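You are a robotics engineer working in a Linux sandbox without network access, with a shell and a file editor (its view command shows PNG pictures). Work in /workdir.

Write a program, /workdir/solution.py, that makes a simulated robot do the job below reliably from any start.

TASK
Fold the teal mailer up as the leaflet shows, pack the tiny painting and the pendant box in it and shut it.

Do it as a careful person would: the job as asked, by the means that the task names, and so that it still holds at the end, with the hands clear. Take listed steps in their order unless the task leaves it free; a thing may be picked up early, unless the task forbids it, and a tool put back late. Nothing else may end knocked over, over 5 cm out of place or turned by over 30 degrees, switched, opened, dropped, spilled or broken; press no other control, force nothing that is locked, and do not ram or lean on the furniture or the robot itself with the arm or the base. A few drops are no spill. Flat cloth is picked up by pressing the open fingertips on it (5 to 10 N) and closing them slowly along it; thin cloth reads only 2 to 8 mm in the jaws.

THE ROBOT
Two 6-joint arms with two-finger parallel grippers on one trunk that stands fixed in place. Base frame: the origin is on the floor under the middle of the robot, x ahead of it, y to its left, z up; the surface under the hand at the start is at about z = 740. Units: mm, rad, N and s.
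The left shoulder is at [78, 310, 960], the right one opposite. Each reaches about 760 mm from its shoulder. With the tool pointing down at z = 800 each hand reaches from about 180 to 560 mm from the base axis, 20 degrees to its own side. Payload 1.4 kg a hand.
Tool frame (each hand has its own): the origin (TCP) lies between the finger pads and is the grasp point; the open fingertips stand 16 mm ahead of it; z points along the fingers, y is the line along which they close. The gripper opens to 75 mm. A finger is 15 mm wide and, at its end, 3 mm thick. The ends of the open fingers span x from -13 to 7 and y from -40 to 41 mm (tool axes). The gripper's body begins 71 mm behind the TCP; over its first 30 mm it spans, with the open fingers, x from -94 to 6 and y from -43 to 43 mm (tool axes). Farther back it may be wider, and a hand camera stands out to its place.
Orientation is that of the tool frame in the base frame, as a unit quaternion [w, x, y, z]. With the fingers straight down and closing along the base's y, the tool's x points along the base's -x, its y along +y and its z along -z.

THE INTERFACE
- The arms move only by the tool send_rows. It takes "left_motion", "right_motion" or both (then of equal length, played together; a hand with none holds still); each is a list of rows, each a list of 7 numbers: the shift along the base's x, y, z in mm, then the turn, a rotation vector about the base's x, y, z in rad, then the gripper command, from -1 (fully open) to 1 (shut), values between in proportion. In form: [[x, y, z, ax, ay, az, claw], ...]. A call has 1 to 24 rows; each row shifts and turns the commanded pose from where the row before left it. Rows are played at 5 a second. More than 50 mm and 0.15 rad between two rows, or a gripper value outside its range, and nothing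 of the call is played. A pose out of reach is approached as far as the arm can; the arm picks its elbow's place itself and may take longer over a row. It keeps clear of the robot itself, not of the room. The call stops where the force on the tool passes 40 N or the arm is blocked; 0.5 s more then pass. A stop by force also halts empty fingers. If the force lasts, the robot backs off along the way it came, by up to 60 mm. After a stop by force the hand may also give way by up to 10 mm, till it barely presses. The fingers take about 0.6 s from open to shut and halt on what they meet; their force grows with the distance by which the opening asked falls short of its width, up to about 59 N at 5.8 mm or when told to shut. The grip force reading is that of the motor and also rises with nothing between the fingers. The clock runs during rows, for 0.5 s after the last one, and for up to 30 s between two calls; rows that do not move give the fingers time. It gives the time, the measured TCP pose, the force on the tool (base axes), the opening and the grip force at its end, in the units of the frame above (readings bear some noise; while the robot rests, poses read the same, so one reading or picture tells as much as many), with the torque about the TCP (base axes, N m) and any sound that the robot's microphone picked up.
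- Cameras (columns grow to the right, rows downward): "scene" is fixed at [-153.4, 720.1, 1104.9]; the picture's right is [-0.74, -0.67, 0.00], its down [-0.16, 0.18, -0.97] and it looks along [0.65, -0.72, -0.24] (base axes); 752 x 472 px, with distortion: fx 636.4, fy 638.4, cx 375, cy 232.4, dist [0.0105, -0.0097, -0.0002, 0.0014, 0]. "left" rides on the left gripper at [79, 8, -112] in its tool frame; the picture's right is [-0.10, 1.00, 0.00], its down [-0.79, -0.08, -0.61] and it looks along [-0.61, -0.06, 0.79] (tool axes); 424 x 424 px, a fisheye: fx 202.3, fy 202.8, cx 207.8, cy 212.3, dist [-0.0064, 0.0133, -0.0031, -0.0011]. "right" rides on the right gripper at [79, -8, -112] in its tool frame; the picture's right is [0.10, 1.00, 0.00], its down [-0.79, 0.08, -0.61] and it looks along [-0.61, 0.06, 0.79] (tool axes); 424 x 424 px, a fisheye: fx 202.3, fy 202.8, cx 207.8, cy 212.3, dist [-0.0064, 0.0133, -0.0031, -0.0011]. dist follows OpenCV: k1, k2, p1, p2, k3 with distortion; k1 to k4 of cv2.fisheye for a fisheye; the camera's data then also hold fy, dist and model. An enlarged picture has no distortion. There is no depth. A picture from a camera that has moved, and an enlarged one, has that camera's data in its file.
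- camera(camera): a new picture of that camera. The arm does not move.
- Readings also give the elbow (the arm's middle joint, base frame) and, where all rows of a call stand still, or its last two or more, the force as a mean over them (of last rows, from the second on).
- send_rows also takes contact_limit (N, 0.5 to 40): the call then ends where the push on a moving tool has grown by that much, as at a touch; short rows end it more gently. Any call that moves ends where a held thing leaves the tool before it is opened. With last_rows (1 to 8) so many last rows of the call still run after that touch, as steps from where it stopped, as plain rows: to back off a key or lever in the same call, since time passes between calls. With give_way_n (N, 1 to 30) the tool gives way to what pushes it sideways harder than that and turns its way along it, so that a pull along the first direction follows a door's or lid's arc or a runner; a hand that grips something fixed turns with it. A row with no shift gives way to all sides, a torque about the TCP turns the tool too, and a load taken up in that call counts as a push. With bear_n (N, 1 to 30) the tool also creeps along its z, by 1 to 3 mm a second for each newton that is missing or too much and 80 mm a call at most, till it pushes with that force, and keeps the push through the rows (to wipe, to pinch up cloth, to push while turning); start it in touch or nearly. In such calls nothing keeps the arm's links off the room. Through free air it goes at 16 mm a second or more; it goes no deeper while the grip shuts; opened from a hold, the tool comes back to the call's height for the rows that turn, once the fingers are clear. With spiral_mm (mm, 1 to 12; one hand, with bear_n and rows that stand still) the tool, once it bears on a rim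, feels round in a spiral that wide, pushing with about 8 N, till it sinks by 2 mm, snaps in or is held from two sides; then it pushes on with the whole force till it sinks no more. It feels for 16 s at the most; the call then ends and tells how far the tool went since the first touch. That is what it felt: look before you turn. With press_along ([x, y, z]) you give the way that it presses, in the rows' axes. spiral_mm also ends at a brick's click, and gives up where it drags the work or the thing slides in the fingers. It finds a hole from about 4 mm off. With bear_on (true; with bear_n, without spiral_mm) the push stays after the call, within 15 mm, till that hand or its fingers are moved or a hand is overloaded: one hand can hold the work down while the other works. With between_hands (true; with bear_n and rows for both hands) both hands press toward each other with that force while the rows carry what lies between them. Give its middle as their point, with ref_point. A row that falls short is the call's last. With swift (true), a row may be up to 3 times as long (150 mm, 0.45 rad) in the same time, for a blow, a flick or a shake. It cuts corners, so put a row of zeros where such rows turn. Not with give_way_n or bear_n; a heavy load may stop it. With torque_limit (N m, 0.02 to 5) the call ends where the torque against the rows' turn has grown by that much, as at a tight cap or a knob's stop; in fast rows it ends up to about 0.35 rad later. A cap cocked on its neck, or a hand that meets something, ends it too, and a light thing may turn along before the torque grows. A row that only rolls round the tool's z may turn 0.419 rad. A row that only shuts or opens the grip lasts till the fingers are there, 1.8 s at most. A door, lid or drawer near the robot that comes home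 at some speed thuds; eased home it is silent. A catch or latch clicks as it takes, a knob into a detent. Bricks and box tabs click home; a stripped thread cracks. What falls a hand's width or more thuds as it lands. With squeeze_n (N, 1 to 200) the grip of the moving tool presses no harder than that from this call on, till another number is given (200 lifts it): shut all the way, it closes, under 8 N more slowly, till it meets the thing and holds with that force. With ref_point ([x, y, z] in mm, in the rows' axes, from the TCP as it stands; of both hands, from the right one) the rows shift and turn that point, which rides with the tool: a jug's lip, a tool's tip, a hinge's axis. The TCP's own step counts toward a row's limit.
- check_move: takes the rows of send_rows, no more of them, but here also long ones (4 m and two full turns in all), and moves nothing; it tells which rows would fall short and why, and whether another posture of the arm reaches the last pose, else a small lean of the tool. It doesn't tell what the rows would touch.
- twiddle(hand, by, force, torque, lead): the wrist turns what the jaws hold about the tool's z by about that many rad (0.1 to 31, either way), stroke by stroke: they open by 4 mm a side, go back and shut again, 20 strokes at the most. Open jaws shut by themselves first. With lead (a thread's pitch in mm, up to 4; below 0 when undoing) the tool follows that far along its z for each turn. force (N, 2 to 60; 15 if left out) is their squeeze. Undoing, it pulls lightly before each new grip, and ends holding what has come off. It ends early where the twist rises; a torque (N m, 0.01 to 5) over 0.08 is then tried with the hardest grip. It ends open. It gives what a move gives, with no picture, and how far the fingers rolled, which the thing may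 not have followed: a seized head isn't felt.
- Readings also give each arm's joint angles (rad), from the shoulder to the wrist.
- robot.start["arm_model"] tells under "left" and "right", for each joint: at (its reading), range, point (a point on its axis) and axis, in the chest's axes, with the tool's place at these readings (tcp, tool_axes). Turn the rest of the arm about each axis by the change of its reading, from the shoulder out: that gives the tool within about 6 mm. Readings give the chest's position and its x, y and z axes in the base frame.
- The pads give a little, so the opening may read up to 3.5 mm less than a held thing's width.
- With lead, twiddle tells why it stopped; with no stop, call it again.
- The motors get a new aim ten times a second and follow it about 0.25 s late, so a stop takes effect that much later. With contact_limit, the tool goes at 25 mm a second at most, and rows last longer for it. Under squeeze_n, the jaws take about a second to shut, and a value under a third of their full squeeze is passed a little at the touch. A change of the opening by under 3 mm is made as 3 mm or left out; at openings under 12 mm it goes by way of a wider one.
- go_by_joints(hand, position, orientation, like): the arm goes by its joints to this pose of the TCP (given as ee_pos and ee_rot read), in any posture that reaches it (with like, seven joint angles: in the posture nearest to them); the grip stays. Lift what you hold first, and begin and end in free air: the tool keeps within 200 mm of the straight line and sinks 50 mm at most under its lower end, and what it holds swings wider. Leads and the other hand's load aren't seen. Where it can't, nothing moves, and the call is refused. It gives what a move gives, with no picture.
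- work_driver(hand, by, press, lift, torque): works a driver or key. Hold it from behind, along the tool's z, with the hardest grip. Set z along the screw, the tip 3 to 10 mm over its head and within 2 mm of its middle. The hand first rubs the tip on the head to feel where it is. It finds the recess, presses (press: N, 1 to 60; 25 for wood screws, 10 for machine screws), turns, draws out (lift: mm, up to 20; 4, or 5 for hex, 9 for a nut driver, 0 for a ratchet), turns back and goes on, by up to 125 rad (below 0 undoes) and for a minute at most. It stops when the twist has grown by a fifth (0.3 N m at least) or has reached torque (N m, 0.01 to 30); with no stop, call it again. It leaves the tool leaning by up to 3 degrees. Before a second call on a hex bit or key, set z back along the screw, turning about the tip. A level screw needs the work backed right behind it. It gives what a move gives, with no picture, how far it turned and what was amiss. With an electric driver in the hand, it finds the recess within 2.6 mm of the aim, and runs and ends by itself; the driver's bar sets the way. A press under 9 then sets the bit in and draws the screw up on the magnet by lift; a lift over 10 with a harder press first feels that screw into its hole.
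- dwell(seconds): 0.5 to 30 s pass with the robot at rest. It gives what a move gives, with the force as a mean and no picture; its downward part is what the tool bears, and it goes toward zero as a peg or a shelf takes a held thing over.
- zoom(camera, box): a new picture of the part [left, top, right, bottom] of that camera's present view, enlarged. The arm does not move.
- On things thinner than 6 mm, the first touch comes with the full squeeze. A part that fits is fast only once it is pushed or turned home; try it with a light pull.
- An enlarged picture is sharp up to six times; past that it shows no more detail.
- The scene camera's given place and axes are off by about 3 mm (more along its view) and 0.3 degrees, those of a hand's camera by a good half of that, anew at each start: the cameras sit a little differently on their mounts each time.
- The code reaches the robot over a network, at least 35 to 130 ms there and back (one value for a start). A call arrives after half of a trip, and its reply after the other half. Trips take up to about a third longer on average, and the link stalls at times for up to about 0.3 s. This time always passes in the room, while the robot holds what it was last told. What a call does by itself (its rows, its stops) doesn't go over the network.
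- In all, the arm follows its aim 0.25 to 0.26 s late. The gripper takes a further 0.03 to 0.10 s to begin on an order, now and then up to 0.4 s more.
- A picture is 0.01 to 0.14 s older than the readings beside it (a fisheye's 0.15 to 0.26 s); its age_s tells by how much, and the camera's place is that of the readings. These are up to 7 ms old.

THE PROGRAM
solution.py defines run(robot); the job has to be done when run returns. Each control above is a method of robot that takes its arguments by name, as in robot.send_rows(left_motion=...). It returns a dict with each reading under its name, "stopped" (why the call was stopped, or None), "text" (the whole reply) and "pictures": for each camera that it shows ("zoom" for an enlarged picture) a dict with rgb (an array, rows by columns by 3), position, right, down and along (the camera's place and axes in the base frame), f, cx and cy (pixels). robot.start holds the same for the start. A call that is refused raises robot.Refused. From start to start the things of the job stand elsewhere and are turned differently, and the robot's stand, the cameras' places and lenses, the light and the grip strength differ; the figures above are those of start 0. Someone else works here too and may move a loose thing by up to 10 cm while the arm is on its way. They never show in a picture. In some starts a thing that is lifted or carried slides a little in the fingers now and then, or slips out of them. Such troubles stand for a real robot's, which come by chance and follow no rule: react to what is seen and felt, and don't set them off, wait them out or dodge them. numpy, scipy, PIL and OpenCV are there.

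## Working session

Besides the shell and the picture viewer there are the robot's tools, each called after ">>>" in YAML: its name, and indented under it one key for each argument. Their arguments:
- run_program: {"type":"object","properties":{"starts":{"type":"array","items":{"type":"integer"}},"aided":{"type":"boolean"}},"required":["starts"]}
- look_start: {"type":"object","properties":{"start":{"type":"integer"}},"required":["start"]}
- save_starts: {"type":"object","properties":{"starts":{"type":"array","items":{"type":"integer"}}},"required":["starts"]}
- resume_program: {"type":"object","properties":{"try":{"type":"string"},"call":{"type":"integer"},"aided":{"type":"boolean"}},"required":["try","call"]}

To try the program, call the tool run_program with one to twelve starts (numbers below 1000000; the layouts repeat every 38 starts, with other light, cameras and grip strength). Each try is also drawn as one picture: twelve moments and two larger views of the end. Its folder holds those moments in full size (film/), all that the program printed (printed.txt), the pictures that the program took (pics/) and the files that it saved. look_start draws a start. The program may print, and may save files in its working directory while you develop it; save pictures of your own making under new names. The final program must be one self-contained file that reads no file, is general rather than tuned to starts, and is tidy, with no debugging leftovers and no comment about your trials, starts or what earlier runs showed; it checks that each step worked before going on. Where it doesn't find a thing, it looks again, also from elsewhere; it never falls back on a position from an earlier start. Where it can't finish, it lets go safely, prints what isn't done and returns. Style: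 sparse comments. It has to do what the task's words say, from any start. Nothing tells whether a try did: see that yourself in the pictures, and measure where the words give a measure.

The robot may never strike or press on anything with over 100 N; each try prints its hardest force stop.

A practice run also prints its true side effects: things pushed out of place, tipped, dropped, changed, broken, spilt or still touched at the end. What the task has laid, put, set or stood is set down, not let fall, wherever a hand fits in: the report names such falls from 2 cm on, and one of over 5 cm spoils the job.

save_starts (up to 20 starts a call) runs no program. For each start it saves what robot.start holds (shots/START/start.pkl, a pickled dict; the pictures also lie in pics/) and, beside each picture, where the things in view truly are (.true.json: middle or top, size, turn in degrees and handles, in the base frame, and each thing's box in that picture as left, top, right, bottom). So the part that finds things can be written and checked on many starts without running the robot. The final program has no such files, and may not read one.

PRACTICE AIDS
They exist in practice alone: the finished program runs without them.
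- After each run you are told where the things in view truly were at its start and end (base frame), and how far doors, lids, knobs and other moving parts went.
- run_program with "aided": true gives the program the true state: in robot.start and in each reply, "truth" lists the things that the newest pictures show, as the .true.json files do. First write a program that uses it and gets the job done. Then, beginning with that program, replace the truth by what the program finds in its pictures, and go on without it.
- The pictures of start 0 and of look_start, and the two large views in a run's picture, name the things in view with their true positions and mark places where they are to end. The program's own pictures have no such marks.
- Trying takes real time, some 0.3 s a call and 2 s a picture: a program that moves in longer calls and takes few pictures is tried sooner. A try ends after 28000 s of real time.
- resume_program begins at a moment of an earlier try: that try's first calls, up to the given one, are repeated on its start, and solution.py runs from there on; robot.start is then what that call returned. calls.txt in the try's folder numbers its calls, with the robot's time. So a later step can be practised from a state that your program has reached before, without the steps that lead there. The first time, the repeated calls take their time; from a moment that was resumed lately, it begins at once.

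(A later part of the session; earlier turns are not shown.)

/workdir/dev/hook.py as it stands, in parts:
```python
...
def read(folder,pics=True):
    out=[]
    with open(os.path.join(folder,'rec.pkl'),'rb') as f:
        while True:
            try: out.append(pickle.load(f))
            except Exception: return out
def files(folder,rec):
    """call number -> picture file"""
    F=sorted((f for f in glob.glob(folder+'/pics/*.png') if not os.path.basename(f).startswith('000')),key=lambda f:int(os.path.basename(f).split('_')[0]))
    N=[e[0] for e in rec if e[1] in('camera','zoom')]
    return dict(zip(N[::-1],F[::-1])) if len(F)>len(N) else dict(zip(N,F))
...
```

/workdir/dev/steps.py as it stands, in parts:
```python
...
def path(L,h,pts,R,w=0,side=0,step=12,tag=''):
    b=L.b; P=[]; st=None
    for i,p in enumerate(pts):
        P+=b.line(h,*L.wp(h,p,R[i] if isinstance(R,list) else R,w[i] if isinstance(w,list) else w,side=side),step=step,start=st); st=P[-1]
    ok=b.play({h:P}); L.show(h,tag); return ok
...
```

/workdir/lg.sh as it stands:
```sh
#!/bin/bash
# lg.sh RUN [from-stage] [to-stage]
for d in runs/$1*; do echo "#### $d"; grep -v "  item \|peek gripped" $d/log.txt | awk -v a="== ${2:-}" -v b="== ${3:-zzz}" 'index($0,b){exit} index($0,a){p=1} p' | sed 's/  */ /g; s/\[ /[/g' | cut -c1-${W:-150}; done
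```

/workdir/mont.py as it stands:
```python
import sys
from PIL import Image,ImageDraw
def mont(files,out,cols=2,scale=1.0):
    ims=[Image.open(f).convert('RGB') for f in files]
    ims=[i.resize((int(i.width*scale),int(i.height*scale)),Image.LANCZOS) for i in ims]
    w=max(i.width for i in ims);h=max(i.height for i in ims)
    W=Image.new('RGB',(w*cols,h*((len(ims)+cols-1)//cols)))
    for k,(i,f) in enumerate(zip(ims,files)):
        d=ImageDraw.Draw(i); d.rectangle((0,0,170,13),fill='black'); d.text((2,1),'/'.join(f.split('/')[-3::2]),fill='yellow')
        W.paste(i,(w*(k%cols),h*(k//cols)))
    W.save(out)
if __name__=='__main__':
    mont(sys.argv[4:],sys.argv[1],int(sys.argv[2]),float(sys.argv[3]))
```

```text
truly, at the end (base frame, mm): teal mailer middle [387.0, -314.0, 741.0], turned -108.0 degrees; teal mailer inside top [391.0, -315.0, 743.0], turned -108.0 degrees; teal mailer lid middle [388.0, -314.0, 798.0], turned to 91.2 degrees (shut 90.0, open 0.0); teal mailer left wall top middle [414.0, -233.0, 801.0], turned to 89.2 degrees (shut 90.0, open 0.0); teal mailer right wall top middle [360.0, -395.0, 801.0], turned to 88.8 degrees (shut 90.0, open 0.0); teal mailer tuck flap middle [339.0, -298.0, 770.0], turned to 88.4 degrees (shut 90.0, open 0.0); teal mailer front wall middle [336.0, -297.0, 771.0], turned to 89.3 degrees (shut 90.0, open 0.0); teal mailer left inner wall middle [413.0, -236.0, 772.0], turned to 91.2 degrees (shut 90.0, open 0.0); teal mailer left front ear middle [385.0, -223.0, 770.0], turned to 89.5 degrees (shut 90.0, open 0.0); teal mailer back wall middle [438.0, -331.0, 771.0], turned to 91.1 degrees (shut 90.0, open 0.0); teal mailer left outer wall middle [415.0, -230.0, 771.0], turned to 89.6 degrees (shut 90.0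, open 0.0); teal mailer right lid wing middle [364.0, -388.0, 777.0], turned to 88.9 degrees (shut 90.0, open 0.0); teal mailer right inner wall middle [362.0, -391.0, 772.0], turned to 90.5 degrees (shut 90.0, open 0.0); teal mailer right outer wall middle [359.0, -398.0, 771.0], turned to 89.5 degrees (shut 90.0, open 0.0)
truly, parts that move: teal mailer left inner wall turns from 90 (shut) to 0 (open) degrees: 0 at the start, 0 to 107.3 on the way, 91.2 at the end; teal mailer left wall top turns from 90 (shut) to 0 (open) degrees: 0 at the start, 0 to 99.2 on the way, 89.2 at the end; teal mailer right front ear turns from 90 (shut) to 0 (open) degrees: -0 at the start, -5.3 to 140.6 on the way, 89.5 at the end; teal mailer left outer wall turns from 90 (shut) to 0 (open) degrees: -0 at the start, -0 to 90.4 on the way, 89.6 at the end; teal mailer right inner wall turns from 90 (shut) to 0 (open) degrees: 0 at the start, 0 to 108.9 on the way, 90.5 at the end; teal mailer left back ear turns from 90 (shut) to 0 (open) degrees: 0 at the start, -8.1 to 134.3 on the way, 89.5 at the end; teal mailer right wall top turns from 90 (shut) to 0 (open) degrees: 0 at the start, 0 to 98.2 on the way, 88.8 at the end; teal mailer left lid wing turns from 90 (shut) to 0 (open) degrees: 0 at the start, 0 to 100.6 on the way, 87.8 at the end

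start 79: the program ran to its end; ended at 896 s after 621 calls; force stops 0; side effects: none; picture: runs/083_start79/film.png
truly, at the start (base frame, mm): teal mailer middle [418.0, -116.0, 741.0], turned -83.0 degrees; tiny painting middle [629.0, 156.0, 748.0], turned 89.0 degrees; teal mailer inside top [422.0, -115.0, 743.0], turned -83.0 degrees; pendant box middle [468.0, -449.0, 749.0], turned 163.0 degrees; teal mailer right front ear middle [349.0, -233.0, 741.0], turned to -0.0 degrees (shut 90.0, open 0.0); teal mailer front wall middle [336.0, -125.0, 741.0], turned to 0.0 degrees (shut 90.0, open 0.0); teal mailer right outer wall middle [432.0, -233.0, 741.0], turned to -0.0 degrees (shut 90.0, open 0.0); teal mailer right wall top middle [436.0, -266.0, 741.0], turned to 0.0 degrees (shut 90.0, open 0.0); teal mailer right inner wall middle [439.0, -298.0, 741.0], turned to 0.0 degrees (shut 90.0, open 0.0); teal mailer right back ear middle [512.0, -214.0, 741.0], turned to 0.0 degrees (shut 90.0, open 0.0); teal mailer left front ear middle [324.0, -17.0, 741.0], turned to -0.0 degrees (shut 90.0, open 0.0); teal mailer back wall middle [501.0, -106.0, 741.0], turned to -0.0 degrees (shut 90.0, open 0.0); teal mailer left outer wall middle [405.0, 2.0, 741.0], turned to -0.0 degrees (shut 90.0, open 0.0); teal mailer left wall top middle [401.0, 34.0, 741.0], turned to 0.0 degrees (shut 90.0, open 0.0); teal mailer right lid wing middle [594.0, -195.0, 741.0], turned to 0.0 degrees (shut 90.0, open 0.0); teal mailer left back ear middle [487.0, 2.0, 741.0], turned to 0.0 degrees (shut 90.0, open 0.0)
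truly, at the end (base frame, mm): teal mailer middle [438.0, 1.0, 741.0], turned -94.0 degrees; teal mailer left wall top middle [443.0, 86.0, 800.0], turned to 93.3 degrees (shut 90.0, open 0.0); teal mailer right wall top middle [432.0, -84.0, 800.0], turned to 93.4 degrees (shut 90.0, open 0.0); teal mailer left outer wall middle [443.0, 89.0, 771.0], turned to 89.5 degrees (shut 90.0, open 0.0); teal mailer left lid wing middle [443.0, 78.0, 777.0], turned to 88.9 degrees (shut 90.0, open 0.0); teal mailer left inner wall middle [443.0, 82.0, 771.0], turned to 86.0 degrees (shut 90.0, open 0.0); teal mailer right outer wall middle [432.0, -87.0, 771.0], turned to 89.5 degrees (shut 90.0, open 0.0); teal mailer right lid wing middle [433.0, -76.0, 777.0], turned to 88.9 degrees (shut 90.0, open 0.0); teal mailer right inner wall middle [432.0, -80.0, 771.0], turned to 85.9 degrees (shut 90.0, open 0.0); teal mailer lid middle [438.0, 1.0, 798.0], turned to 91.5 degrees (shut 90.0, open 0.0); teal mailer front wall middle [383.0, 5.0, 771.0], turned to 89.4 degrees (shut 90.0, open 0.0); teal mailer tuck flap middle [386.0, 4.0, 770.0], turned to 88.1 degrees (shut 90.0, open 0.0); teal mailer back wall middle [491.0, -2.0, 771.0], turned to 91.0 degrees (shut 90.0, open 0.0); leaflet middle [802.0, -222.0, 873.0], turned -97.0 degrees
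truly, parts that move: teal mailer right front ear turns from 90 (shut) to 0 (open) degrees: -0 at the start, -4.5 to 143.4 on the way, 89.5 at the end; teal mailer front wall turns from 90 (shut) to 0 (open) degrees: 0 at the start, 0 to 137 on the way, 89.4 at the end; teal mailer right outer wall turns from 90 (shut) to 0 (open) degrees: -0 at the start, -0 to 90.4 on the way, 89.5 at the end; teal mailer right wall top turns from 90 (shut) to 0 (open) degrees: 0 at the start, 0 to 98.8 on the way, 93.4 at the end; teal mailer right inner wall turns from 90 (shut) to 0 (open) degrees: 0 at the start, 0 to 107.5 on the way, 85.9 at the end; teal mailer right back ear turns from 90 (shut) to 0 (open) degrees: 0 at the start, -6.2 to 142.3 on the way, 89.5 at the end; teal mailer left front ear turns from 90 (shut) to 0 (open) degrees: -0 at the start, -4.5 to 139.3 on the way, 89.5 at the end; teal mailer back wall turns from 90 (shut) to 0 (open) degrees: -0 at the start, -0 to 137.8 on the way, 91 at the end

start 80: the program ran to its end; ended at 965 s after 665 calls; force stops 0; side effects: none; picture: runs/083_start80/film.png
truly, at the start (base frame, mm): teal mailer middle [418.0, -22.0, 741.0], turned 141.0 degrees; tiny painting middle [344.0, 207.0, 748.0], turned 21.0 degrees; teal mailer inside top [415.0, -25.0, 743.0], turned 141.0 degrees; pendant box middle [411.0, -436.0, 749.0], turned -134.0 degrees; teal mailer tuck flap middle [264.0, -210.0, 741.0], turned to -0.0 degrees (shut 90.0, open 0.0); teal mailer left lid wing middle [389.0, -213.0, 741.0], turned to 0.0 degrees (shut 90.0, open 0.0); teal mailer lid middle [313.0, -150.0, 741.0], turned to -0.0 degrees (shut 90.0, open 0.0); teal mailer back wall middle [365.0,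 -87.0, 741.0], turned to -0.0 degrees (shut 90.0, open 0.0); teal mailer left back ear middle [450.0, -154.0, 741.0], turned to 0.0 degrees (shut 90.0, open 0.0); teal mailer right lid wing middle [237.0, -88.0, 741.0], turned to 0.0 degrees (shut 90.0, open 0.0); teal mailer right back ear middle [282.0, -17.0, 741.0], turned to 0.0 degrees (shut 90.0, open 0.0); teal mailer left outer wall middle [509.0, -97.0, 741.0], turned to -0.0 degrees (shut 90.0, open 0.0); teal mailer left wall top middle [535.0, -118.0, 741.0], turned to 0.0 degrees (shut 90.0, open 0.0); teal mailer left inner wall middle [560.0, -138.0, 741.0], turned to 0.0 degrees (shut 90.0, open 0.0); teal mailer right outer wall middle [327.0, 53.0, 741.0], turned to -0.0 degrees (shut 90.0, open 0.0); teal mailer right wall top middle [301.0, 74.0, 741.0], turned to 0.0 degrees (shut 90.0, open 0.0)
truly, at the end (base frame, mm): teal mailer middle [436.0, 3.0, 741.0], turned -92.0 degrees; teal mailer left wall top middle [438.0, 89.0, 800.0], turned to 90.6 degrees (shut 90.0, open 0.0); teal mailer right wall top middle [433.0, -82.0, 801.0], turned to 89.5 degrees (shut 90.0, open 0.0); teal mailer left outer wall middle [438.0, 92.0, 771.0], turned to 89.5 degrees (shut 90.0, open 0.0); teal mailer left lid wing middle [439.0, 81.0, 777.0], turned to 88.7 degrees (shut 90.0, open 0.0); teal mailer left inner wall middle [438.0, 85.0, 771.0], turned to 89.0 degrees (shut 90.0, open 0.0); teal mailer right front ear middle [403.0, -81.0, 770.0], turned to 89.5 degrees (shut 90.0, open 0.0); teal mailer right outer wall middle [433.0, -85.0, 771.0], turned to 89.5 degrees (shut 90.0, open 0.0); teal mailer right inner wall middle [433.0, -78.0, 772.0], turned to 89.8 degrees (shut 90.0, open 0.0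); teal mailer right lid wing middle [434.0, -74.0, 777.0], turned to 88.9 degrees (shut 90.0, open 0.0); teal mailer lid middle [436.0, 3.0, 798.0], turned to 91.5 degrees (shut 90.0, open 0.0); teal mailer front wall middle [381.0, 5.0, 771.0], turned to 89.4 degrees (shut 90.0, open 0.0); teal mailer tuck flap middle [384.0, 5.0, 770.0], turned to 88.1 degrees (shut 90.0, open 0.0); teal mailer back wall middle [489.0, 2.0, 771.0], turned to 91.1 degrees (shut 90.0, open 0.0); leaflet middle [717.0, -198.0, 873.0], turned -106.0 degrees
truly, parts that move: teal mailer tuck flap turns from 90 (shut) to 0 (open) degrees: -0 at the start, -2.3 to 129.4 on the way, 88.1 at the end; teal mailer left lid wing turns from 90 (shut) to 0 (open) degrees: 0 at the start, -1 to 103.1 on the way, 88.7 at the end; teal mailer lid turns from 90 (shut) to 0 (open) degrees: -0 at the start, -18.4 to 91.5 on the way, 91.5 at the end; teal mailer back wall turns from 90 (shut) to 0 (open) degrees: -0 at the start, -0 to 136.3 on the way, 91.1 at the end; teal mailer left back ear turns from 90 (shut) to 0 (open) degrees: 0 at the start, -3.4 to 141.4 on the way, 89.5 at the end; teal mailer right lid wing turns from 90 (shut) to 0 (open) degrees: 0 at the start, 0 to 103.3 on the way, 88.9 at the end; teal mailer right back ear turns from 90 (shut) to 0 (open) degrees: 0 at the start, -3.4 to 136.7 on the way, 89.5 at the end; teal mailer left outer wall turns from 90 (shut) to 0 (open) degrees: -0 at the start, -0 to 90.4 on the way, 89.5 at the end

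start 81: the program ran to its end; ended at 936 s after 632 calls; force stops 0; side effects: none; picture: runs/083_start81/film.png
truly, at the start (base frame, mm): teal mailer middle [424.0, -20.0, 741.0], turned -95.0 degrees; tiny painting middle [520.0, 312.0, 748.0], turned -130.0 degrees; teal mailer inside top [428.0, -20.0, 743.0], turned -95.0 degrees; pendant box middle [666.0, -204.0, 749.0], turned -121.0 degrees; teal mailer left front ear middle [352.0, 96.0, 741.0], turned to -0.0 degrees (shut 90.0, open 0.0); teal mailer left wall top middle [437.0, 130.0, 741.0], turned to 0.0 degrees (shut 90.0, open 0.0); teal mailer left outer wall middle [435.0, 98.0, 741.0], turned to -0.0 degrees (shut 90.0, open 0.0); teal mailer left inner wall middle [440.0, 162.0, 741.0], turned to 0.0 degrees (shut 90.0, open 0.0); teal mailer front wall middle [341.0, -13.0, 741.0], turned to 0.0 degrees (shut 90.0, open 0.0); teal mailer right front ear middle [333.0, -121.0, 741.0], turned to -0.0 degrees (shut 90.0, open 0.0); teal mailer right outer wall middle [414.0, -137.0, 741.0], turned to -0.0 degrees (shut 90.0, open 0.0); teal mailer right wall top middle [411.0, -170.0, 741.0], turned to 0.0 degrees (shut 90.0, open 0.0); teal mailer right inner wall middle [408.0, -202.0, 741.0], turned to 0.0 degrees (shut 90.0, open 0.0); teal mailer left back ear middle [516.0, 81.0, 741.0], turned to 0.0 degrees (shut 90.0, open 0.0); teal mailer back wall middle [507.0, -27.0, 741.0], turned to -0.0 degrees (shut 90.0, open 0.0); teal mailer right back ear middle [496.0, -135.0, 741.0], turned to 0.0 degrees (shut 90.0, open 0.0)
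truly, at the end (base frame, mm): teal mailer middle [429.0, 2.0, 741.0], turned -91.0 degrees; teal mailer left wall top middle [431.0, 87.0, 801.0], turned to 90.4 degrees (shut 90.0, open 0.0); teal mailer right wall top middle [426.0, -83.0, 800.0], turned to 90.9 degrees (shut 90.0, open 0.0); teal mailer left outer wall middle [431.0, 91.0, 771.0], turned to 89.5 degrees (shut 90.0, open 0.0); teal mailer right outer wall middle [426.0, -86.0, 771.0], turned to 89.5 degrees (shut 90.0, open 0.0); teal mailer right front ear middle [396.0, -82.0, 770.0], turned to 89.5 degrees (shut 90.0, open 0.0); teal mailer left inner wall middle [431.0, 84.0, 771.0], turned to 88.9 degrees (shut 90.0, open 0.0); teal mailer left lid wing middle [432.0, 80.0, 777.0], turned to 88.9 degrees (shut 90.0, open 0.0); teal mailer right inner wall middle [426.0, -79.0, 771.0], turned to 88.4 degrees (shut 90.0, open 0.0); teal mailer right lid wing middle [428.0, -75.0, 777.0], turned to 88.9 degrees (shut 90.0, open 0.0); teal mailer lid middle [429.0, 2.0, 798.0], turned to 91.5 degrees (shut 90.0, open 0.0); teal mailer front wall middle [374.0, 4.0, 771.0], turned to 89.4 degrees (shut 90.0, open 0.0); teal mailer tuck flap middle [377.0, 4.0, 770.0], turned to 88.1 degrees (shut 90.0, open 0.0); teal mailer back wall middle [482.0, 1.0, 771.0], turned to 91.1 degrees (shut 90.0, open 0.0)
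truly, parts that move: teal mailer left front ear turns from 90 (shut) to 0 (open) degrees: -0 at the start, -4.3 to 138.4 on the way, 89.5 at the end; teal mailer left wall top turns from 90 (shut) to 0 (open) degrees: 0 at the start, 0 to 98 on the way, 90.4 at the end; teal mailer left outer wall turns from 90 (shut) to 0 (open) degrees: -0 at the start, -0 to 90.4 on the way, 89.5 at the end; teal mailer left inner wall turns from 90 (shut) to 0 (open) degrees: 0 at the start, 0 to 108 on the way, 88.9 at the end; teal mailer front wall turns from 90 (shut) to 0 (open) degrees: 0 at the start, 0 to 136.8 on the way, 89.4 at the end; teal mailer right front ear turns from 90 (shut) to 0 (open) degrees: -0 at the start, -4.3 to 142.5 on the way, 89.5 at the end; teal mailer right outer wall turns from 90 (shut) to 0 (open) degrees: -0 at the start, -0 to 90.4 on the way, 89.5 at the end; teal mailer right wall top turns from 90 (shut) to 0 (open) degrees: 0 at the start, 0 to 99.5 on the way, 90.9 at the end

start 82: the program ran to its end; ended at 964 s after 649 calls; force stops 0; side effects: none; picture: runs/083_start82/film.png
truly, at the start (base frame, mm): teal mailer middle [363.0, -11.0, 741.0], turned 51.0 degrees; tiny painting middle [465.0, 251.0, 748.0], turned -107.0 degrees; teal mailer inside top [360.0, -8.0, 743.0], turned 51.0 degrees; pendant box middle [300.0, -279.0, 749.0], turned -21.0 degrees; teal mailer right back ear middle [369.0, 125.0, 741.0], turned to 0.0 degrees (shut 90.0, open 0.0); teal mailer right lid wing middle [298.0, 171.0, 741.0], turned to 0.0 degrees (shut 90.0, open 0.0); teal mailer right wall top middle [459.0, 106.0, 741.0], turned to 0.0 degrees (shut 90.0, open 0.0); teal mailer right outer wall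 middle [438.0, 80.0, 741.0], turned to -0.0 degrees (shut 90.0, open 0.0); teal mailer right inner wall middle [480.0, 131.0, 741.0], turned to 0.0 degrees (shut 90.0, open 0.0); teal mailer lid middle [236.0, 94.0, 741.0], turned to -0.0 degrees (shut 90.0, open 0.0); teal mailer back wall middle [299.0, 42.0, 741.0], turned to -0.0 degrees (shut 90.0, open 0.0); teal mailer tuck flap middle [175.0, 144.0, 741.0], turned to -0.0 degrees (shut 90.0, open 0.0); teal mailer right front ear middle [496.0, 21.0, 741.0], turned to -0.0 degrees (shut 90.0, open 0.0); teal mailer left lid wing middle [173.0, 18.0, 741.0], turned to 0.0 degrees (shut 90.0, open 0.0); teal mailer left back ear middle [231.0, -43.0, 741.0], turned to 0.0 degrees (shut 90.0, open 0.0); teal mailer front wall middle [428.0, -64.0, 741.0], turned to 0.0 degrees (shut 90.0, open 0.0)
truly, at the end (base frame, mm): teal mailer middle [378.0, -313.0, 741.0], turned -112.0 degrees; teal mailer inside top [381.0, -315.0, 743.0], turned -112.0 degrees; teal mailer lid middle [378.0, -313.0, 798.0], turned to 91.5 degrees (shut 90.0, open 0.0); teal mailer left wall top middle [409.0, -234.0, 801.0], turned to 87.4 degrees (shut 90.0, open 0.0); teal mailer right wall top middle [346.0, -392.0, 801.0], turned to 88.1 degrees (shut 90.0, open 0.0); teal mailer front wall middle [327.0, -293.0, 771.0], turned to 89.4 degrees (shut 90.0, open 0.0); teal mailer tuck flap middle [330.0, -294.0, 770.0], turned to 88.1 degrees (shut 90.0, open 0.0); teal mailer left inner wall middle [408.0, -237.0, 772.0], turned to 93.0 degrees (shut 90.0, open 0.0); teal mailer back wall middle [427.0, -333.0, 771.0], turned to 91.1 degrees (shut 90.0, open 0.0); teal mailer left front ear middle [381.0, -223.0, 770.0], turned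 to 89.5 degrees (shut 90.0, open 0.0); teal mailer left outer wall middle [410.0, -231.0, 771.0], turned to 89.6 degrees (shut 90.0, open 0.0); teal mailer right lid wing middle [350.0, -385.0, 777.0], turned to 88.9 degrees (shut 90.0, open 0.0); teal mailer right inner wall middle [347.0, -389.0, 772.0], turned to 91.3 degrees (shut 90.0, open 0.0); teal mailer right outer wall middle [345.0, -395.0, 771.0], turned to 89.5 degrees (shut 90.0, open 0.0)
truly, parts that move: teal mailer right back ear turns from 90 (shut) to 0 (open) degrees: 0 at the start, -4.3 to 143.5 on the way, 89.5 at the end; teal mailer right lid wing turns from 90 (shut) to 0 (open) degrees: 0 at the start, -0.1 to 102.9 on the way, 88.9 at the end; teal mailer right wall top turns from 90 (shut) to 0 (open) degrees: 0 at the start, 0 to 98.5 on the way, 88.1 at the end; teal mailer right outer wall turns from 90 (shut) to 0 (open) degrees: -0 at the start, -0 to 90.4 on the way, 89.5 at the end; teal mailer right inner wall turns from 90 (shut) to 0 (open) degrees: 0 at the start, 0 to 107.3 on the way, 91.3 at the end; teal mailer lid turns from 90 (shut) to 0 (open) degrees: -0 at the start, -19.9 to 91.5 on the way, 91.5 at the end; teal mailer back wall turns from 90 (shut) to 0 (open) degrees: -0 at the start, -0 to 136.9 on the way, 91.1 at the end; teal mailer tuck flap turns from 90 (shut) to 0 (open) degrees: -0 at the start, -1.9 to 127.2 on the way, 88.1 at the end

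start 83: the program ran to its end; ended at 904 s after 632 calls; force stops 0; side effects: none; picture: runs/083_start83/film.png
truly, at the start (base frame, mm): teal mailer middle [406.0, -103.0, 741.0], turned -49.0 degrees; tiny painting middle [404.0, 324.0, 748.0], turned -96.0 degrees; teal mailer inside top [409.0, -100.0, 743.0], turned -49.0 degrees; pendant box middle [404.0, -322.0, 749.0], turned 126.0 degrees; teal mailer right front ear middle [415.0, -239.0, 741.0], turned to -0.0 degrees (shut 90.0, open 0.0); teal mailer front wall middle [343.0, -157.0, 741.0], turned to 0.0 degrees (shut 90.0, open 0.0); teal mailer right outer wall middle [483.0, -192.0, 741.0], turned to -0.0 degrees (shut 90.0, open 0.0); teal mailer left inner wall middle [285.0, 35.0, 741.0], turned to 0.0 degrees (shut 90.0, open 0.0); teal mailer right wall top middle [504.0, -217.0, 741.0], turned to 0.0 degrees (shut 90.0, open 0.0); teal mailer left wall top middle [307.0, 11.0, 741.0], turned to 0.0 degrees (shut 90.0, open 0.0); teal mailer right inner wall middle [526.0, -241.0, 741.0], turned to 0.0 degrees (shut 90.0, open 0.0); teal mailer left outer wall middle [328.0, -14.0, 741.0], turned to -0.0 degrees (shut 90.0, open 0.0); teal mailer left front ear middle [272.0, -75.0, 741.0], turned to -0.0 degrees (shut 90.0, open 0.0); teal mailer left back ear middle [396.0, 33.0, 741.0], turned to 0.0 degrees (shut 90.0, open 0.0); teal mailer right back ear middle [539.0, -131.0, 741.0], turned to 0.0 degrees (shut 90.0, open 0.0); teal mailer back wall middle [469.0, -48.0, 741.0], turned to -0.0 degrees (shut 90.0, open 0.0)
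truly, at the end (base frame, mm): teal mailer middle [426.0, 3.0, 741.0], turned -92.0 degrees; teal mailer left wall top middle [429.0, 88.0, 800.0], turned to 90.6 degrees (shut 90.0, open 0.0); teal mailer right wall top middle [423.0, -83.0, 801.0], turned to 89.8 degrees (shut 90.0, open 0.0); teal mailer left outer wall middle [429.0, 91.0, 771.0], turned to 89.5 degrees (shut 90.0, open 0.0); teal mailer right outer wall middle [423.0, -86.0, 771.0], turned to 89.5 degrees (shut 90.0, open 0.0); teal mailer left inner wall middle [429.0, 84.0, 771.0], turned to 88.7 degrees (shut 90.0, open 0.0); teal mailer left lid wing middle [430.0, 80.0, 777.0], turned to 88.9 degrees (shut 90.0, open 0.0); teal mailer right inner wall middle [423.0, -79.0, 772.0], turned to 89.5 degrees (shut 90.0, open 0.0); teal mailer lid middle [426.0, 2.0, 798.0], turned to 91.5 degrees (shut 90.0, open 0.0); teal mailer front wall middle [372.0, 5.0, 771.0], turned to 89.3 degrees (shut 90.0, open 0.0); teal mailer tuck flap middle [375.0, 4.0, 770.0], turned to 88.1 degrees (shut 90.0, open 0.0); teal mailer back wall middle [479.0, 1.0, 771.0], turned to 91.0 degrees (shut 90.0, open 0.0)
truly, parts that move: teal mailer right front ear turns from 90 (shut) to 0 (open) degrees: -0 at the start, -4.8 to 142.5 on the way, 89.5 at the end; teal mailer front wall turns from 90 (shut) to 0 (open) degrees: 0 at the start, 0 to 137.1 on the way, 89.3 at the end; teal mailer right outer wall turns from 90 (shut) to 0 (open) degrees: -0 at the start, -0 to 90.4 on the way, 89.5 at the end; teal mailer left inner wall turns from 90 (shut) to 0 (open) degrees: 0 at the start, 0 to 107.1 on the way, 88.7 at the end; teal mailer right wall top turns from 90 (shut) to 0 (open) degrees: 0 at the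 start, 0 to 98.2 on the way, 89.8 at the end; teal mailer left wall top turns from 90 (shut) to 0 (open) degrees: 0 at the start, 0 to 99.2 on the way, 90.6 at the end; teal mailer right inner wall turns from 90 (shut) to 0 (open) degrees: 0 at the start, 0 to 112.3 on the way, 89.5 at the end; teal mailer left outer wall turns from 90 (shut) to 0 (open) degrees: -0 at the start, -0 to 90.4 on the way, 89.5 at the end
```

```bash
cd /workdir && for s in 138 76 78 82 77; do W=170 ./lg.sh 083_start$s shut_lid | head -24; echo; done
```

```text
#### runs/083_start138
575 == shut_lid t=844
579 peek forks d[-1 -1 -0] t0 lid=15 i-=92 tuck=81 | L[82 12 132] e[0 -2 -1] w75 R[82 15 131] e[0 1 -1] w75
581 peek forks d[2 -0 -0] t0 w+=98 w-=94 | L[54 11 132] e[1 -2 0] w75 R[51 10 131] e[-3 -4 -2] w75
583 peek forks d[5 -0 1] t0 w+=94 lid=41 w-=99 tuck=74 | L[54 -35 109] e[-5 -1 1] w54 R[55 -37 107] e[-3 -3 -1] w57
587 look [401, 5, -94] t0 | err 1.5 0.9 0.2 
589 peek forks d[2 -2 -0] t0 w+=87 lid=38 w-=87 | L[81 -40 109] e[0 0 1] w58 R[79 -42 107] e[-2 -1 0] w56
596 look [404, 4, -94] t0 | err 1.9 2.4 0.3 
598 peek taken d[0 -3 -0] t0 | L[-11 -20 133] e[1 -4 -2] w46 R[82 -47 107] e[0 -2 -1] w56
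604 look [407, 3, -93] t0 | err 1.1 2.1 -0.3 
611 look [407, 3, -93] t0 | err 0.8 1.0 -0.1 
617 peek bent d[-1 -1 0] t0 tuck=120 | L[-12 -6 105] e[0 11 8] w49 R[85 -15 61] e[1 -5 -3] w0
621 look [407, 3, -93] t0 lid=35 tuck=127 | err 1.6 0.5 0.2 
625 peek entering d[-4 -0 1] t0 w+=89 lid=42 tuck=133 | L[-14 -8 95] e[-2 31 13] w43 R[84 -16 61] e[0 -5 -3] w0
629 peek entered d[-4 1 1] t0 lid=69 tuck=117 | L[-14 -29 73] e[-2 17 13] w43 R[84 -16 61] e[0 -4 -3] w0
633 look [405, 4, -92] t0 | err 1.2 -1.0 0.1 
635 peek freed d[-1 1 -0] t0 lid=63 tuck=104 | L[-14 -29 82] e[-1 17 1] w75 R[83 -15 61] e[0 -4 -3] w0
637 peek lowered d[-1 1 -0] t0 lid=79 w-=89 tuck=98 | L[-14 -34 69] e[-1 15 5] w75 R[83 -15 60] e[0 -5 -4] w0
646 look [396, -76, -90] t12 | err 14.8 3.5 7.0 lid-7
650 look [396, -76, -90] t12 | err 14.5 -2.4 4.4 front-6 lid-8 tuck-14
662 look [380, -312, -108] t57 lid=91 tuck=88 | err 52.0 -3.3 76.5 t+-83 i+-86 back-13 lid-47 tuck-29
666 look [380, -311, -107] t57 | err 34.8 4.4 73.7 t+-83 i+-86 front-7 back-16
666 trouble it did not come out right
680 look [380, -309, -103] t58 | err 32.5 8.7 68.7 t+-83 i+-86 lid-59 tuck-31

#### runs/083_start76
561 == shut_lid t=837
565 peek forks d[-1 -2 0] t0 lid=15 tuck=80 | R[83 13 132] e[1 0 0] w75 L[79 13 132] e[-3 -1 0] w75
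567 peek forks d[2 -2 0] t0 w+=94 w-=95 | R[55 13 132] e[2 -1 -1] w75 L[53 12 132] e[0 -2 -1] w75
569 peek forks d[8 -2 0] t0 w+=99 w-=97 lid=44 tuck=70 | R[55 -37 106] e[-4 -3 -1] w55 L[54 -38 106] e[-5 -4 -1] w55
573 look [435, 0, -87] t0 | err 0.3 1.5 -0.2 
575 peek forks d[3 -1 0] t0 w+=87 w-=87 lid=41 tuck=73 | R[79 -47 105] e[-1 -5 -2] w55 L[79 -43 107] e[-3 -1 0] w55
582 look [438, 0, -87] t0 | err 1.2 1.2 -0.2 
584 peek taken d[-0 -1 0] t0 | R[-10 -21 131] e[2 -1 0] w48 L[81 -48 106] e[-1 -2 -1] w55
590 look [439, 1, -88] t0 | err 0.5 1.0 0.4 
597 look [439, 1, -88] t0 | err 0.7 2.2 0.4 
603 peek bent d[-1 -2 -0] t0 lid=47 tuck=116 | R[-8 -10 103] e[4 2 3] w48 L[84 -14 61] e[0 -3 -3] w0
607 look [439, 1, -88] t0 | err 2.2 1.2 0.0 tuck-6
611 peek entering d[-2 -1 -0] t0 lid=53 tuck=125 | R[-11 -17 92] e[1 10 3] w43 L[85 -15 60] e[0 -3 -4] w0
612 TEXT stopped in row 2 (right hand): the held thing left the tool; the commanded pose is now the measured one
616 peek entered d[-2 -1 -0] t0 lid=67 tuck=124 | R[-13 -24 77] e[-1 14 8] w43 L[85 -16 59] e[0 -4 -5] w0
620 look [439, 1, -88] t0 | err 0.2 4.1 0.5 tuck+5
622 peek freed d[-0 -4 -1] t0 tuck=104 | R[-11 -30 83] e[-1 12 -1] w75 L[81 -13 60] e[-1 -3 -4] w0
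624 peek lowered d[-0 -4 -1] t0 w-=89 lid=80 tuck=98 | R[-11 -35 70] e[-1 11 3] w75 L[81 -13 60] e[-1 -3 -4] w0
635 look [433, 79, -89] t10 | err 11.1 0.6 -4.4 lid-10 tuck-5
639 look [433, 79, -89] t10 | err 10.6 0.6 -4.1 lid-11
651 look [384, 309, -67] t57 lid=91 tuck=88 | err 54.5 -1.8 -43.7 lid-60 tuck+44
655 look [383, 308, -68] t57 | err 53.9 -3.4 -41.3 
END 655 t=944

#### runs/083_start78
553 == shut_lid t=811
557 peek forks d[-1 -0 -1] t0 tuck=82 lid=14 | L[82 14 132] e[0 0 -1] w75 R[82 12 131] e[-1 -1 -2] w75
559 peek forks d[4 -1 -1] t0 w-=93 tuck=80 lid=16 w+=98 | L[53 11 131] e[0 -3 -2] w75 R[53 10 130] e[0 -4 -2] w75
561 peek forks d[9 -0 -1] t0 w-=96 tuck=69 lid=43 w+=90 | L[55 -34 107] e[-4 0 -1] w56 R[56 -38 105] e[-3 -4 -2] w56
565 look [431, -2, -91] t0 | err 1.8 -0.2 0.3 
567 peek forks d[-1 0 -0] t0 w-=87 tuck=72 lid=39 w+=87 | L[79 -48 108] e[-3 -3 0] w56 R[80 -47 107] e[-1 -2 0] w56
574 look [432, -2, -90] t0 back=91 | err 2.2 0.3 -0.6 
576 peek taken d[-2 -0 1] t0 | L[-10 -22 134] e[2 -4 0] w48 R[82 -49 108] e[1 -3 0] w56
582 look [432, -2, -90] t0 | err 1.4 -0.4 -0.6 
589 look [432, -3, -90] t0 | err 2.2 -0.6 -0.4 
595 peek bent d[-2 1 0] t0 tuck=118 lid=45 | L[-8 -9 104] e[4 3 5] w48 R[86 -14 60] e[2 -3 -4] w0
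599 look [432, -3, -90] t0 | err 2.8 -0.5 -0.2 tuck+14
603 peek entering d[-3 1 0] t0 tuck=130 lid=50 w+=89 | L[-11 -12 93] e[1 21 7] w42 R[85 -14 60] e[2 -3 -4] w0
607 peek entered d[-3 1 0] t0 tuck=127 lid=64 | L[-11 -21 78] e[1 25 15] w42 R[85 -14 60] e[2 -3 -4] w0
611 look [432, -3, -90] t0 | err 1.6 -2.7 -0.0 tuck+5
615 peek entered d[-2 3 0] t0 w-=89 tuck=117 lid=77 | L[-11 -26 64] e[1 16 12] w46 R[83 -13 61] e[1 -2 -3] w0
619 look [432, -3, -90] t0 | err 1.2 -2.3 -0.1 
621 peek freed d[-1 2 0] t0 tuck=102 lid=72 | L[-9 -18 72] e[2 25 0] w75 R[83 -13 60] e[1 -3 -4] w0
623 peek lowered d[-1 2 0] t0 tuck=94 lid=85 | L[-9 -22 64] e[2 22 7] w75 R[83 -13 61] e[1 -3 -3] w0
632 look [419, -78, -89] t17 | err 18.6 9.4 4.5 tuck-5 lid-20
636 look [419, -78, -89] t17 | err 20.0 -8.1 4.9 tuck-10 lid-20
648 look [388, -316, -108] t0 tuck=88 lid=91 | err 1.4 -4.2 -0.4 tuck+54 lid-19
652 look [388, -316, -108] t0 | err 1.8 -4.4 -0.4 

#### runs/083_start82
558 == shut_lid t=858
562 peek forks d[-2 -1 -0] t0 lid=14 tuck=82 | L[81 14 132] e[-2 1 0] w75 R[81 12 132] e[-1 -2 -1] w75
564 peek forks d[3 -2 1] t0 w+=99 w-=94 | L[52 12 132] e[-1 -2 0] w75 R[53 12 132] e[-1 -2 -1] w75
566 peek forks d[6 -1 1] t0 w+=97 lid=42 tuck=71 w-=98 | L[53 -36 108] e[-6 -2 1] w55 R[55 -38 106] e[-4 -4 -1] w56
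570 look [426, 2, -93] t0 | err 1.7 0.5 -0.2 
572 peek forks d[2 -0 0] t0 w+=87 lid=38 tuck=76 w-=87 | L[78 -44 108] e[-3 -3 0] w55 R[80 -44 107] e[-1 -1 -1] w56
579 look [430, 2, -93] t0 tuck=74 | err 2.6 0.7 0.0 
581 peek taken d[-1 -3 -0] t0 | L[-12 -21 133] e[0 -3 0] w48 R[81 -51 107] e[0 -3 -1] w56
587 look [432, 0, -92] t0 | err 1.4 0.8 -0.6 
594 look [432, 0, -92] t0 tuck=75 | err 1.2 0.1 -0.5 
600 peek bent d[-0 -0 0] t0 w+=89 lid=44 tuck=118 | L[-11 -8 103] e[1 6 5] w49 R[84 -15 60] e[0 -5 -4] w0
604 look [433, 0, -92] t0 | err 1.6 -1.6 -0.3 
608 peek entering d[-2 2 0] t0 lid=52 tuck=127 | L[-11 -15 92] e[1 16 5] w43 R[83 -16 61] e[0 -5 -3] w0
612 peek entered d[-2 2 0] t0 lid=65 tuck=123 | L[-12 -24 77] e[0 21 11] w43 R[83 -16 61] e[0 -4 -3] w0
616 look [433, 0, -92] t0 | err -0.2 -2.3 -0.3 tuck+28
618 peek freed d[0 2 0] t0 tuck=104 | L[-13 -30 83] e[-2 12 -2] w75 R[82 -14 61] e[0 -4 -3] w0
620 peek lowered d[0 2 0] t0 lid=80 tuck=98 w-=89 | L[-13 -34 71] e[-2 12 2] w75 R[82 -15 61] e[0 -5 -3] w0
629 look [421, -76, -91] t14 | err 17.5 9.5 3.5 lid-14 tuck-5 front-6
633 look [421, -76, -91] t15 | err 15.2 -2.6 3.7 lid-14 front-4
645 look [380, -315, -112] t0 lid=92 tuck=88 | err 0.7 -2.9 0.6 lid-8 tuck+86
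649 look [380, -315, -112] t0 | err 1.0 -2.5 0.5 
END 649 t=964

#### runs/083_start77
568 == shut_lid t=873
572 peek forks d[-2 0 0] t0 i+=88 lid=16 tuck=81 | R[82 12 131] e[0 -1 -2] w75 L[84 13 132] e[1 -1 -1] w75
574 peek forks d[3 -1 1] t0 w+=92 lid=18 tuck=78 w-=94 | R[56 12 130] e[2 -2 -3] w75 L[55 11 131] e[1 -3 -2] w75
576 peek forks d[7 -1 0] t0 w+=94 lid=45 tuck=70 w-=97 | R[57 -37 105] e[-2 -3 -3] w55 L[55 -37 106] e[-4 -3 -2] w54
580 look [435, 2, -89] t0 | err 1.3 0.4 -0.4 
582 peek forks d[1 -0 0] t0 w+=87 lid=40 tuck=78 w-=87 | R[79 -46 105] e[-1 -3 -2] w55 L[81 -49 105] e[-1 -6 -3] w54
589 look [437, 2, -90] t0 | err 0.6 1.1 0.2 
591 peek taken d[-1 -1 -0] t0 | R[-8 -18 130] e[4 -1 0] w48 L[81 -51 105] e[1 -5 -3] w58
597 look [437, 3, -90] t0 | err 0.5 0.8 0.1 
604 look [437, 3, -90] t0 | err 0.1 1.7 0.0 
610 peek bent d[-0 -2 -0] t0 lid=50 tuck=110 w-=89 | R[-6 -13 102] e[6 2 3] w49 L[86 -14 60] e[2 -5 -4] w0
614 look [437, 3, -90] t0 | err 1.3 0.9 -0.0 
618 peek entering d[-1 -1 0] t0 lid=57 tuck=114 | R[-8 -21 92] e[4 0 0] w43 L[86 -16 60] e[2 -5 -4] w0
622 peek entered d[-1 -1 0] t0 lid=71 | R[-8 -27 74] e[4 -3 -2] w43 L[86 -16 60] e[2 -5 -4] w0
626 look [437, 3, -90] t0 | err 2.4 1.5 0.2 tuck+5
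628 peek freed d[-2 -1 -0] t0 tuck=103 | R[-7 -36 78] e[0 11 -2] w75 L[86 -16 60] e[2 -5 -4] w0
630 peek lowered d[-2 -1 -0] t0 w+=89 lid=84 tuck=95 | R[-8 -39 66] e[0 11 2] w75 L[86 -16 60] e[2 -5 -4] w0
639 look [437, 2, -90] t0 | err 1.9 0.4 0.1 
651 look [436, 1, -90] t0 | err 0.8 1.0 0.2 
END 651 t=968
```

```bash
cd /workdir && python3 pic.py 083_start76 2 0.9 611 624 635 651; cat pic.py | head -20; python3 sm.py 075,077,082,083 'shut_lid:(bent|entered|lowered)' other 2>&1 | cut -c1-200 | tail -32
```

```text
611 tuck=125 w-=89 t-=89 lid=53 o-=90 fe-=90 i-=90 be-=90 front=90 w+=88 t+=88 back=91
624 t-=89 w-=89 lid=80 tuck=98 o-=90 fe-=90 i-=90 front=89 be-=90 w+=89 t+=88 back=91
635 t-=89 w-=89 o-=90 fe-=90 i-=90 be-=90 t+=88 tuck=98 lid=80 w+=89 fe+=90 front=89
651 t-=89 fe-=90 w-=89 o-=90 i-=90 be-=90 lid=91 tuck=88 front=89 back=91 w+=89 t+=88 i+=91
"""pic.py RUNDIR cols scale call... -> /tmp/m.png, and the true angles known at those calls"""
import sys,glob; sys.path[:0]=['/workdir/dev']
import hook,drive,subprocess
d=glob.glob('runs/'+sys.argv[1]+'*')[0]; rec=hook.read(d); F=hook.files(d,rec); R={e[0]:e[3] for e in rec}; N=[int(a) for a in sys.argv[4:]]
for n in N: print(n,' '.join('%s=%.0f'%(drive.short(drive.NAMES[t['name'][12:]]),t['now']) for t in R[n].get('truth') or [] if 'now' in t))
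subprocess.run(['python3','mont.py','/tmp/m.png',sys.argv[2],sys.argv[3]]+[F[n] for n in N])
077_58 580(R[87 -13 59] e[3 -4 -5] w0) 590(R[86 -13 59] e[2 -4 -5] w0) 598(R[85 -13 60] e[2 -4 -4] w0) 606(R[85 -14 60] e[2 -4 -4] w0)
077_59 671(R[86 -13 63] e[1 -3 -1] w0) 681(R[85 -13 63] e[0 -2 -1] w0) 689(R[84 -13 63] e[0 -2 -1] w0) 697(R[84 -15 63] e[0 -2 -1] w0)
077_60 606(L[87 -15 61] e[2 -4 -3] w0) 616(L[87 -16 60] e[2 -4 -4] w0) 624(L[85 -14 61] e[2 -4 -3] w0) 683(L[86 -14 60] e[2 -4 -4] w0) 693(L[85 -16 60] e[1 -4 -4] w0) 701(L[85 -15 60] e[1 -3 -4] w0) 7
077_61 588(R[86 -12 61] e[2 -3 -3] w0) 598(R[85 -12 61] e[1 -2 -3] w0) 606(R[84 -12 60] e[1 -3 -4] w0) 665(R[86 -14 60] e[2 -4 -4] w0) 675(R[85 -13 60] e[2 -4 -4] w0) 683(R[84 -13 60] e[0 -5 -4] w0) 7
077_62 
077_63 659(L[87 -11 60] e[3 -2 -4] w0) 670(L[88 -10 60] e[2 1 -4] w0) 678(L[86 -9 60] e[2 1 -4] w0) 686(L[88 -8 60] e[2 2 -4] w0)
077_64 
077_65 638(R[86 -15 60] e[2 -4 -4] w0) 648(R[85 -14 61] e[2 -2 -3] w0) 656(R[83 -13 61] e[2 -1 -3] w0) 715(R[86 -12 60] e[1 -3 -4] w0) 725(R[86 -12 60] e[1 0 -4] w0) 733(R[88 -19 60] e[1 1 -4] w0)
082_100 
082_102 
082_67 641(R[85 -16 60] e[1 -6 -4] w0) 653(R[85 -17 59] e[0 -7 -5] w0) 661(R[85 -15 60] e[1 -7 -4] w0)
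082_68 596(L[87 -8 60] e[2 3 -4] w0) 608(L[87 -10 60] e[2 3 -4] w0) 616(L[87 -9 60] e[2 3 -4] w0)
082_69 611(R[86 -13 61] e[2 -3 -3] w0) 623(R[86 -14 61] e[1 -3 -3] w0) 631(R[86 -13 61] e[1 -3 -3] w0)
082_70 607(R[85 -13 61] e[1 -3 -3] w0) 619(R[85 -14 61] e[1 -3 -3] w0) 627(R[84 -13 61] e[1 -3 -3] w0)
082_71 605(L[87 -13 60] e[2 -4 -4] w0) 617(L[88 -16 59] e[2 -5 -5] w0) 625(L[86 -14 59] e[3 -4 -5] w0) 633(L[87 -14 59] e[3 -4 -5] w0)
082_72 633(R[85 -13 59] e[1 -5 -5] w0) 645(R[85 -14 59] e[1 -5 -5] w0) 653(R[85 -13 59] e[1 -4 -5] w0)
082_73 613(L[88 -9 59] e[3 2 -5] w0) 625(L[89 -11 59] e[3 2 -5] w0) 633(L[86 -9 59] e[3 2 -5] w0)
082_74 
082_75 617(L[87 -11 60] e[2 0 -4] w0) 629(L[89 -12 60] e[3 1 -4] w0) 637(L[86 -10 60] e[3 1 -4] w0) 645(L[87 -10 60] e[3 2 -4] w0)
082_95 695(L[86 -12 61] e[1 -3 -3] w0) 707(L[87 -14 61] e[1 -3 -3] w0) 715(L[84 -12 61] e[1 -2 -3] w0)
083_105 606(R[86 -13 60] e[3 -4 -4] w0) 618(R[86 -14 60] e[2 -4 -4] w0) 626(R[85 -14 60] e[2 -4 -4] w0)
083_112 646(L[87 -13 61] e[2 -2 -3] w0) 658(L[88 -13 61] e[2 -2 -3] w0) 666(L[86 -12 61] e[2 -3 -3] w0)
083_138 617(R[85 -15 61] e[1 -5 -3] w0) 629(R[84 -16 61] e[0 -4 -3] w0) 637(R[83 -15 60] e[0 -5 -4] w0)
083_140 672(L[88 -10 60] e[3 0 -4] w0) 684(L[89 -9 59] e[3 1 -5] w0) 692(L[88 -7 59] e[3 1 -5] w0)
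083_76 603(L[84 -14 61] e[0 -3 -3] w0) 616(L[85 -16 59] e[0 -4 -5] w0) 624(L[81 -13 60] e[-1 -3 -4] w0)
083_77 610(L[86 -14 60] e[2 -5 -4] w0) 622(L[86 -16 60] e[2 -5 -4] w0) 630(L[86 -16 60] e[2 -5 -4] w0)
083_78 595(R[86 -14 60] e[2 -3 -4] w0) 607(R[85 -14 60] e[2 -3 -4] w0) 615(R[83 -13 61] e[1 -2 -3] w0) 623(R[83 -13 61] e[1 -3 -3] w0)
083_79 580(R[86 -13 60] e[2 -4 -4] w0) 592(R[86 -15 59] e[2 -4 -5] w0) 600(R[85 -14 60] e[2 -4 -4] w0)
083_80 616(L[85 -14 61] e[0 -3 -3] w0) 628(L[84 -14 61] e[-1 -3 -3] w0) 636(L[83 -12 61] e[-1 -3 -3] w0) 644(L[84 -13 61] e[-2 -2 -3] w0)
083_81 591(L[88 -11 59] e[3 -1 -5] w0) 603(L[87 -11 59] e[3 0 -5] w0) 611(L[87 -9 59] e[3 0 -5] w0)
083_82 600(R[84 -15 60] e[0 -5 -4] w0) 612(R[83 -16 61] e[0 -4 -3] w0) 620(R[82 -15 61] e[0 -5 -3] w0)
083_83 591(R[87 -14 59] e[2 -5 -5] w0) 603(R[87 -15 59] e[3 -5 -5] w0) 611(R[87 -13 59] e[3 -4 -5] w0)
```

View /tmp/m.png

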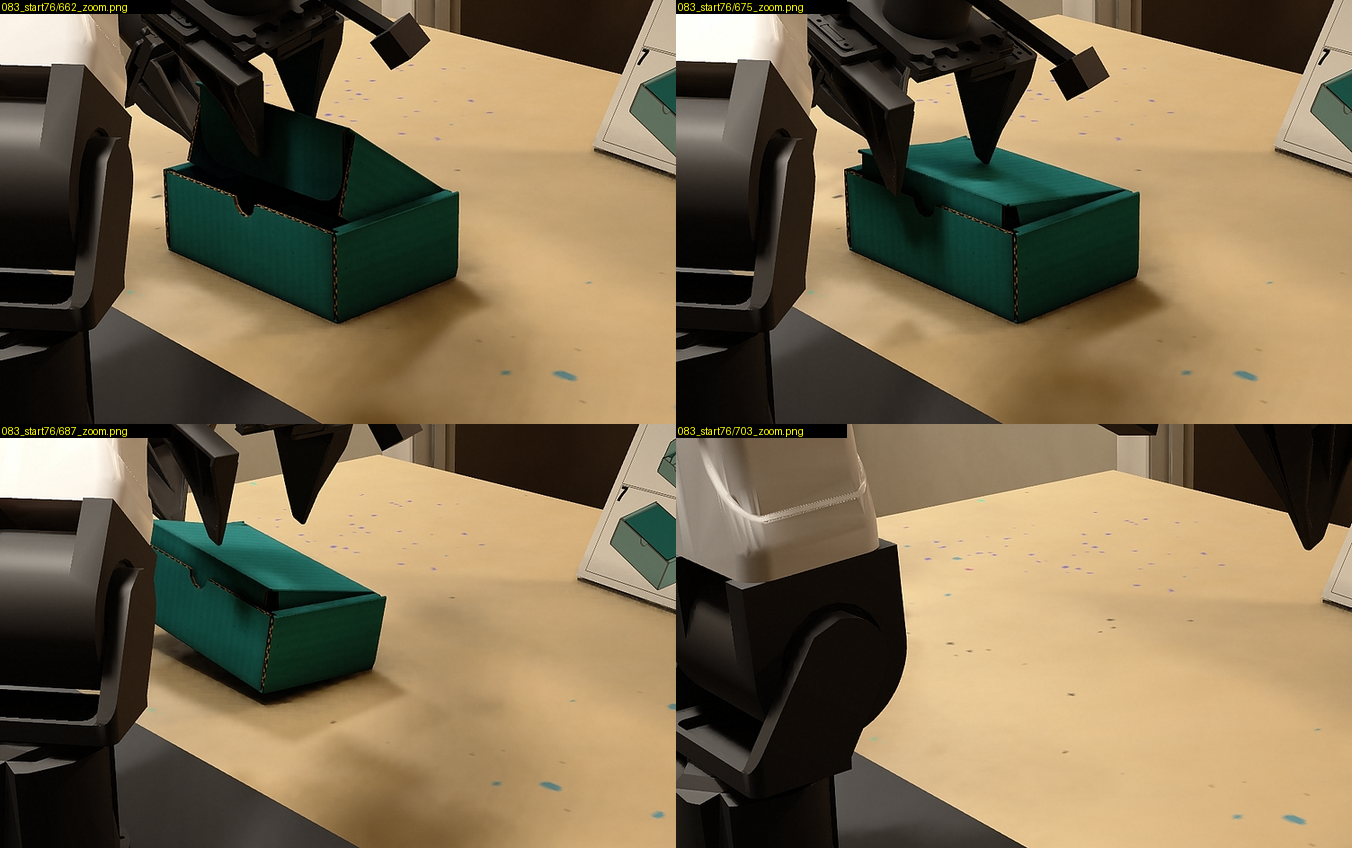

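```bash
cd /workdir && cat > /tmp/v.py <<'E'
import sys,glob; sys.path[:0]=['/workdir/dev']
import hook, cv2, numpy as np
rows=[]
for run,cam,calls in [('083_start76','left',(596,619,634,650)),('083_start82','right',(593,615,628,644)),('083_start81','left',(584,606,619,619))]:
    d='runs/'+run; rec=hook.read(d); F=hook.files(d,rec); r=[]
    for n in calls:
        k=[m for m in range(n-3,n+2) if m in F and cam in F[m]]
        im=cv2.imread(F[k[0]]); c=im[160:300,140:280]; c=cv2.resize(c,None,fx=2.6,fy=2.6,interpolation=cv2.INTER_CUBIC); c=(255*(c/255.)**0.55).astype(np.uint8); cv2.putText(c,'%s %d'%(run[-3:],k[0]),(3,14),0,0.5,(0,255,255)); r.append(c)
    rows.append(np.hstack(r))
cv2.imwrite('/tmp/m.png',np.vstack(rows))
E
python3 /tmp/v.py
```

```text
(no output)
```

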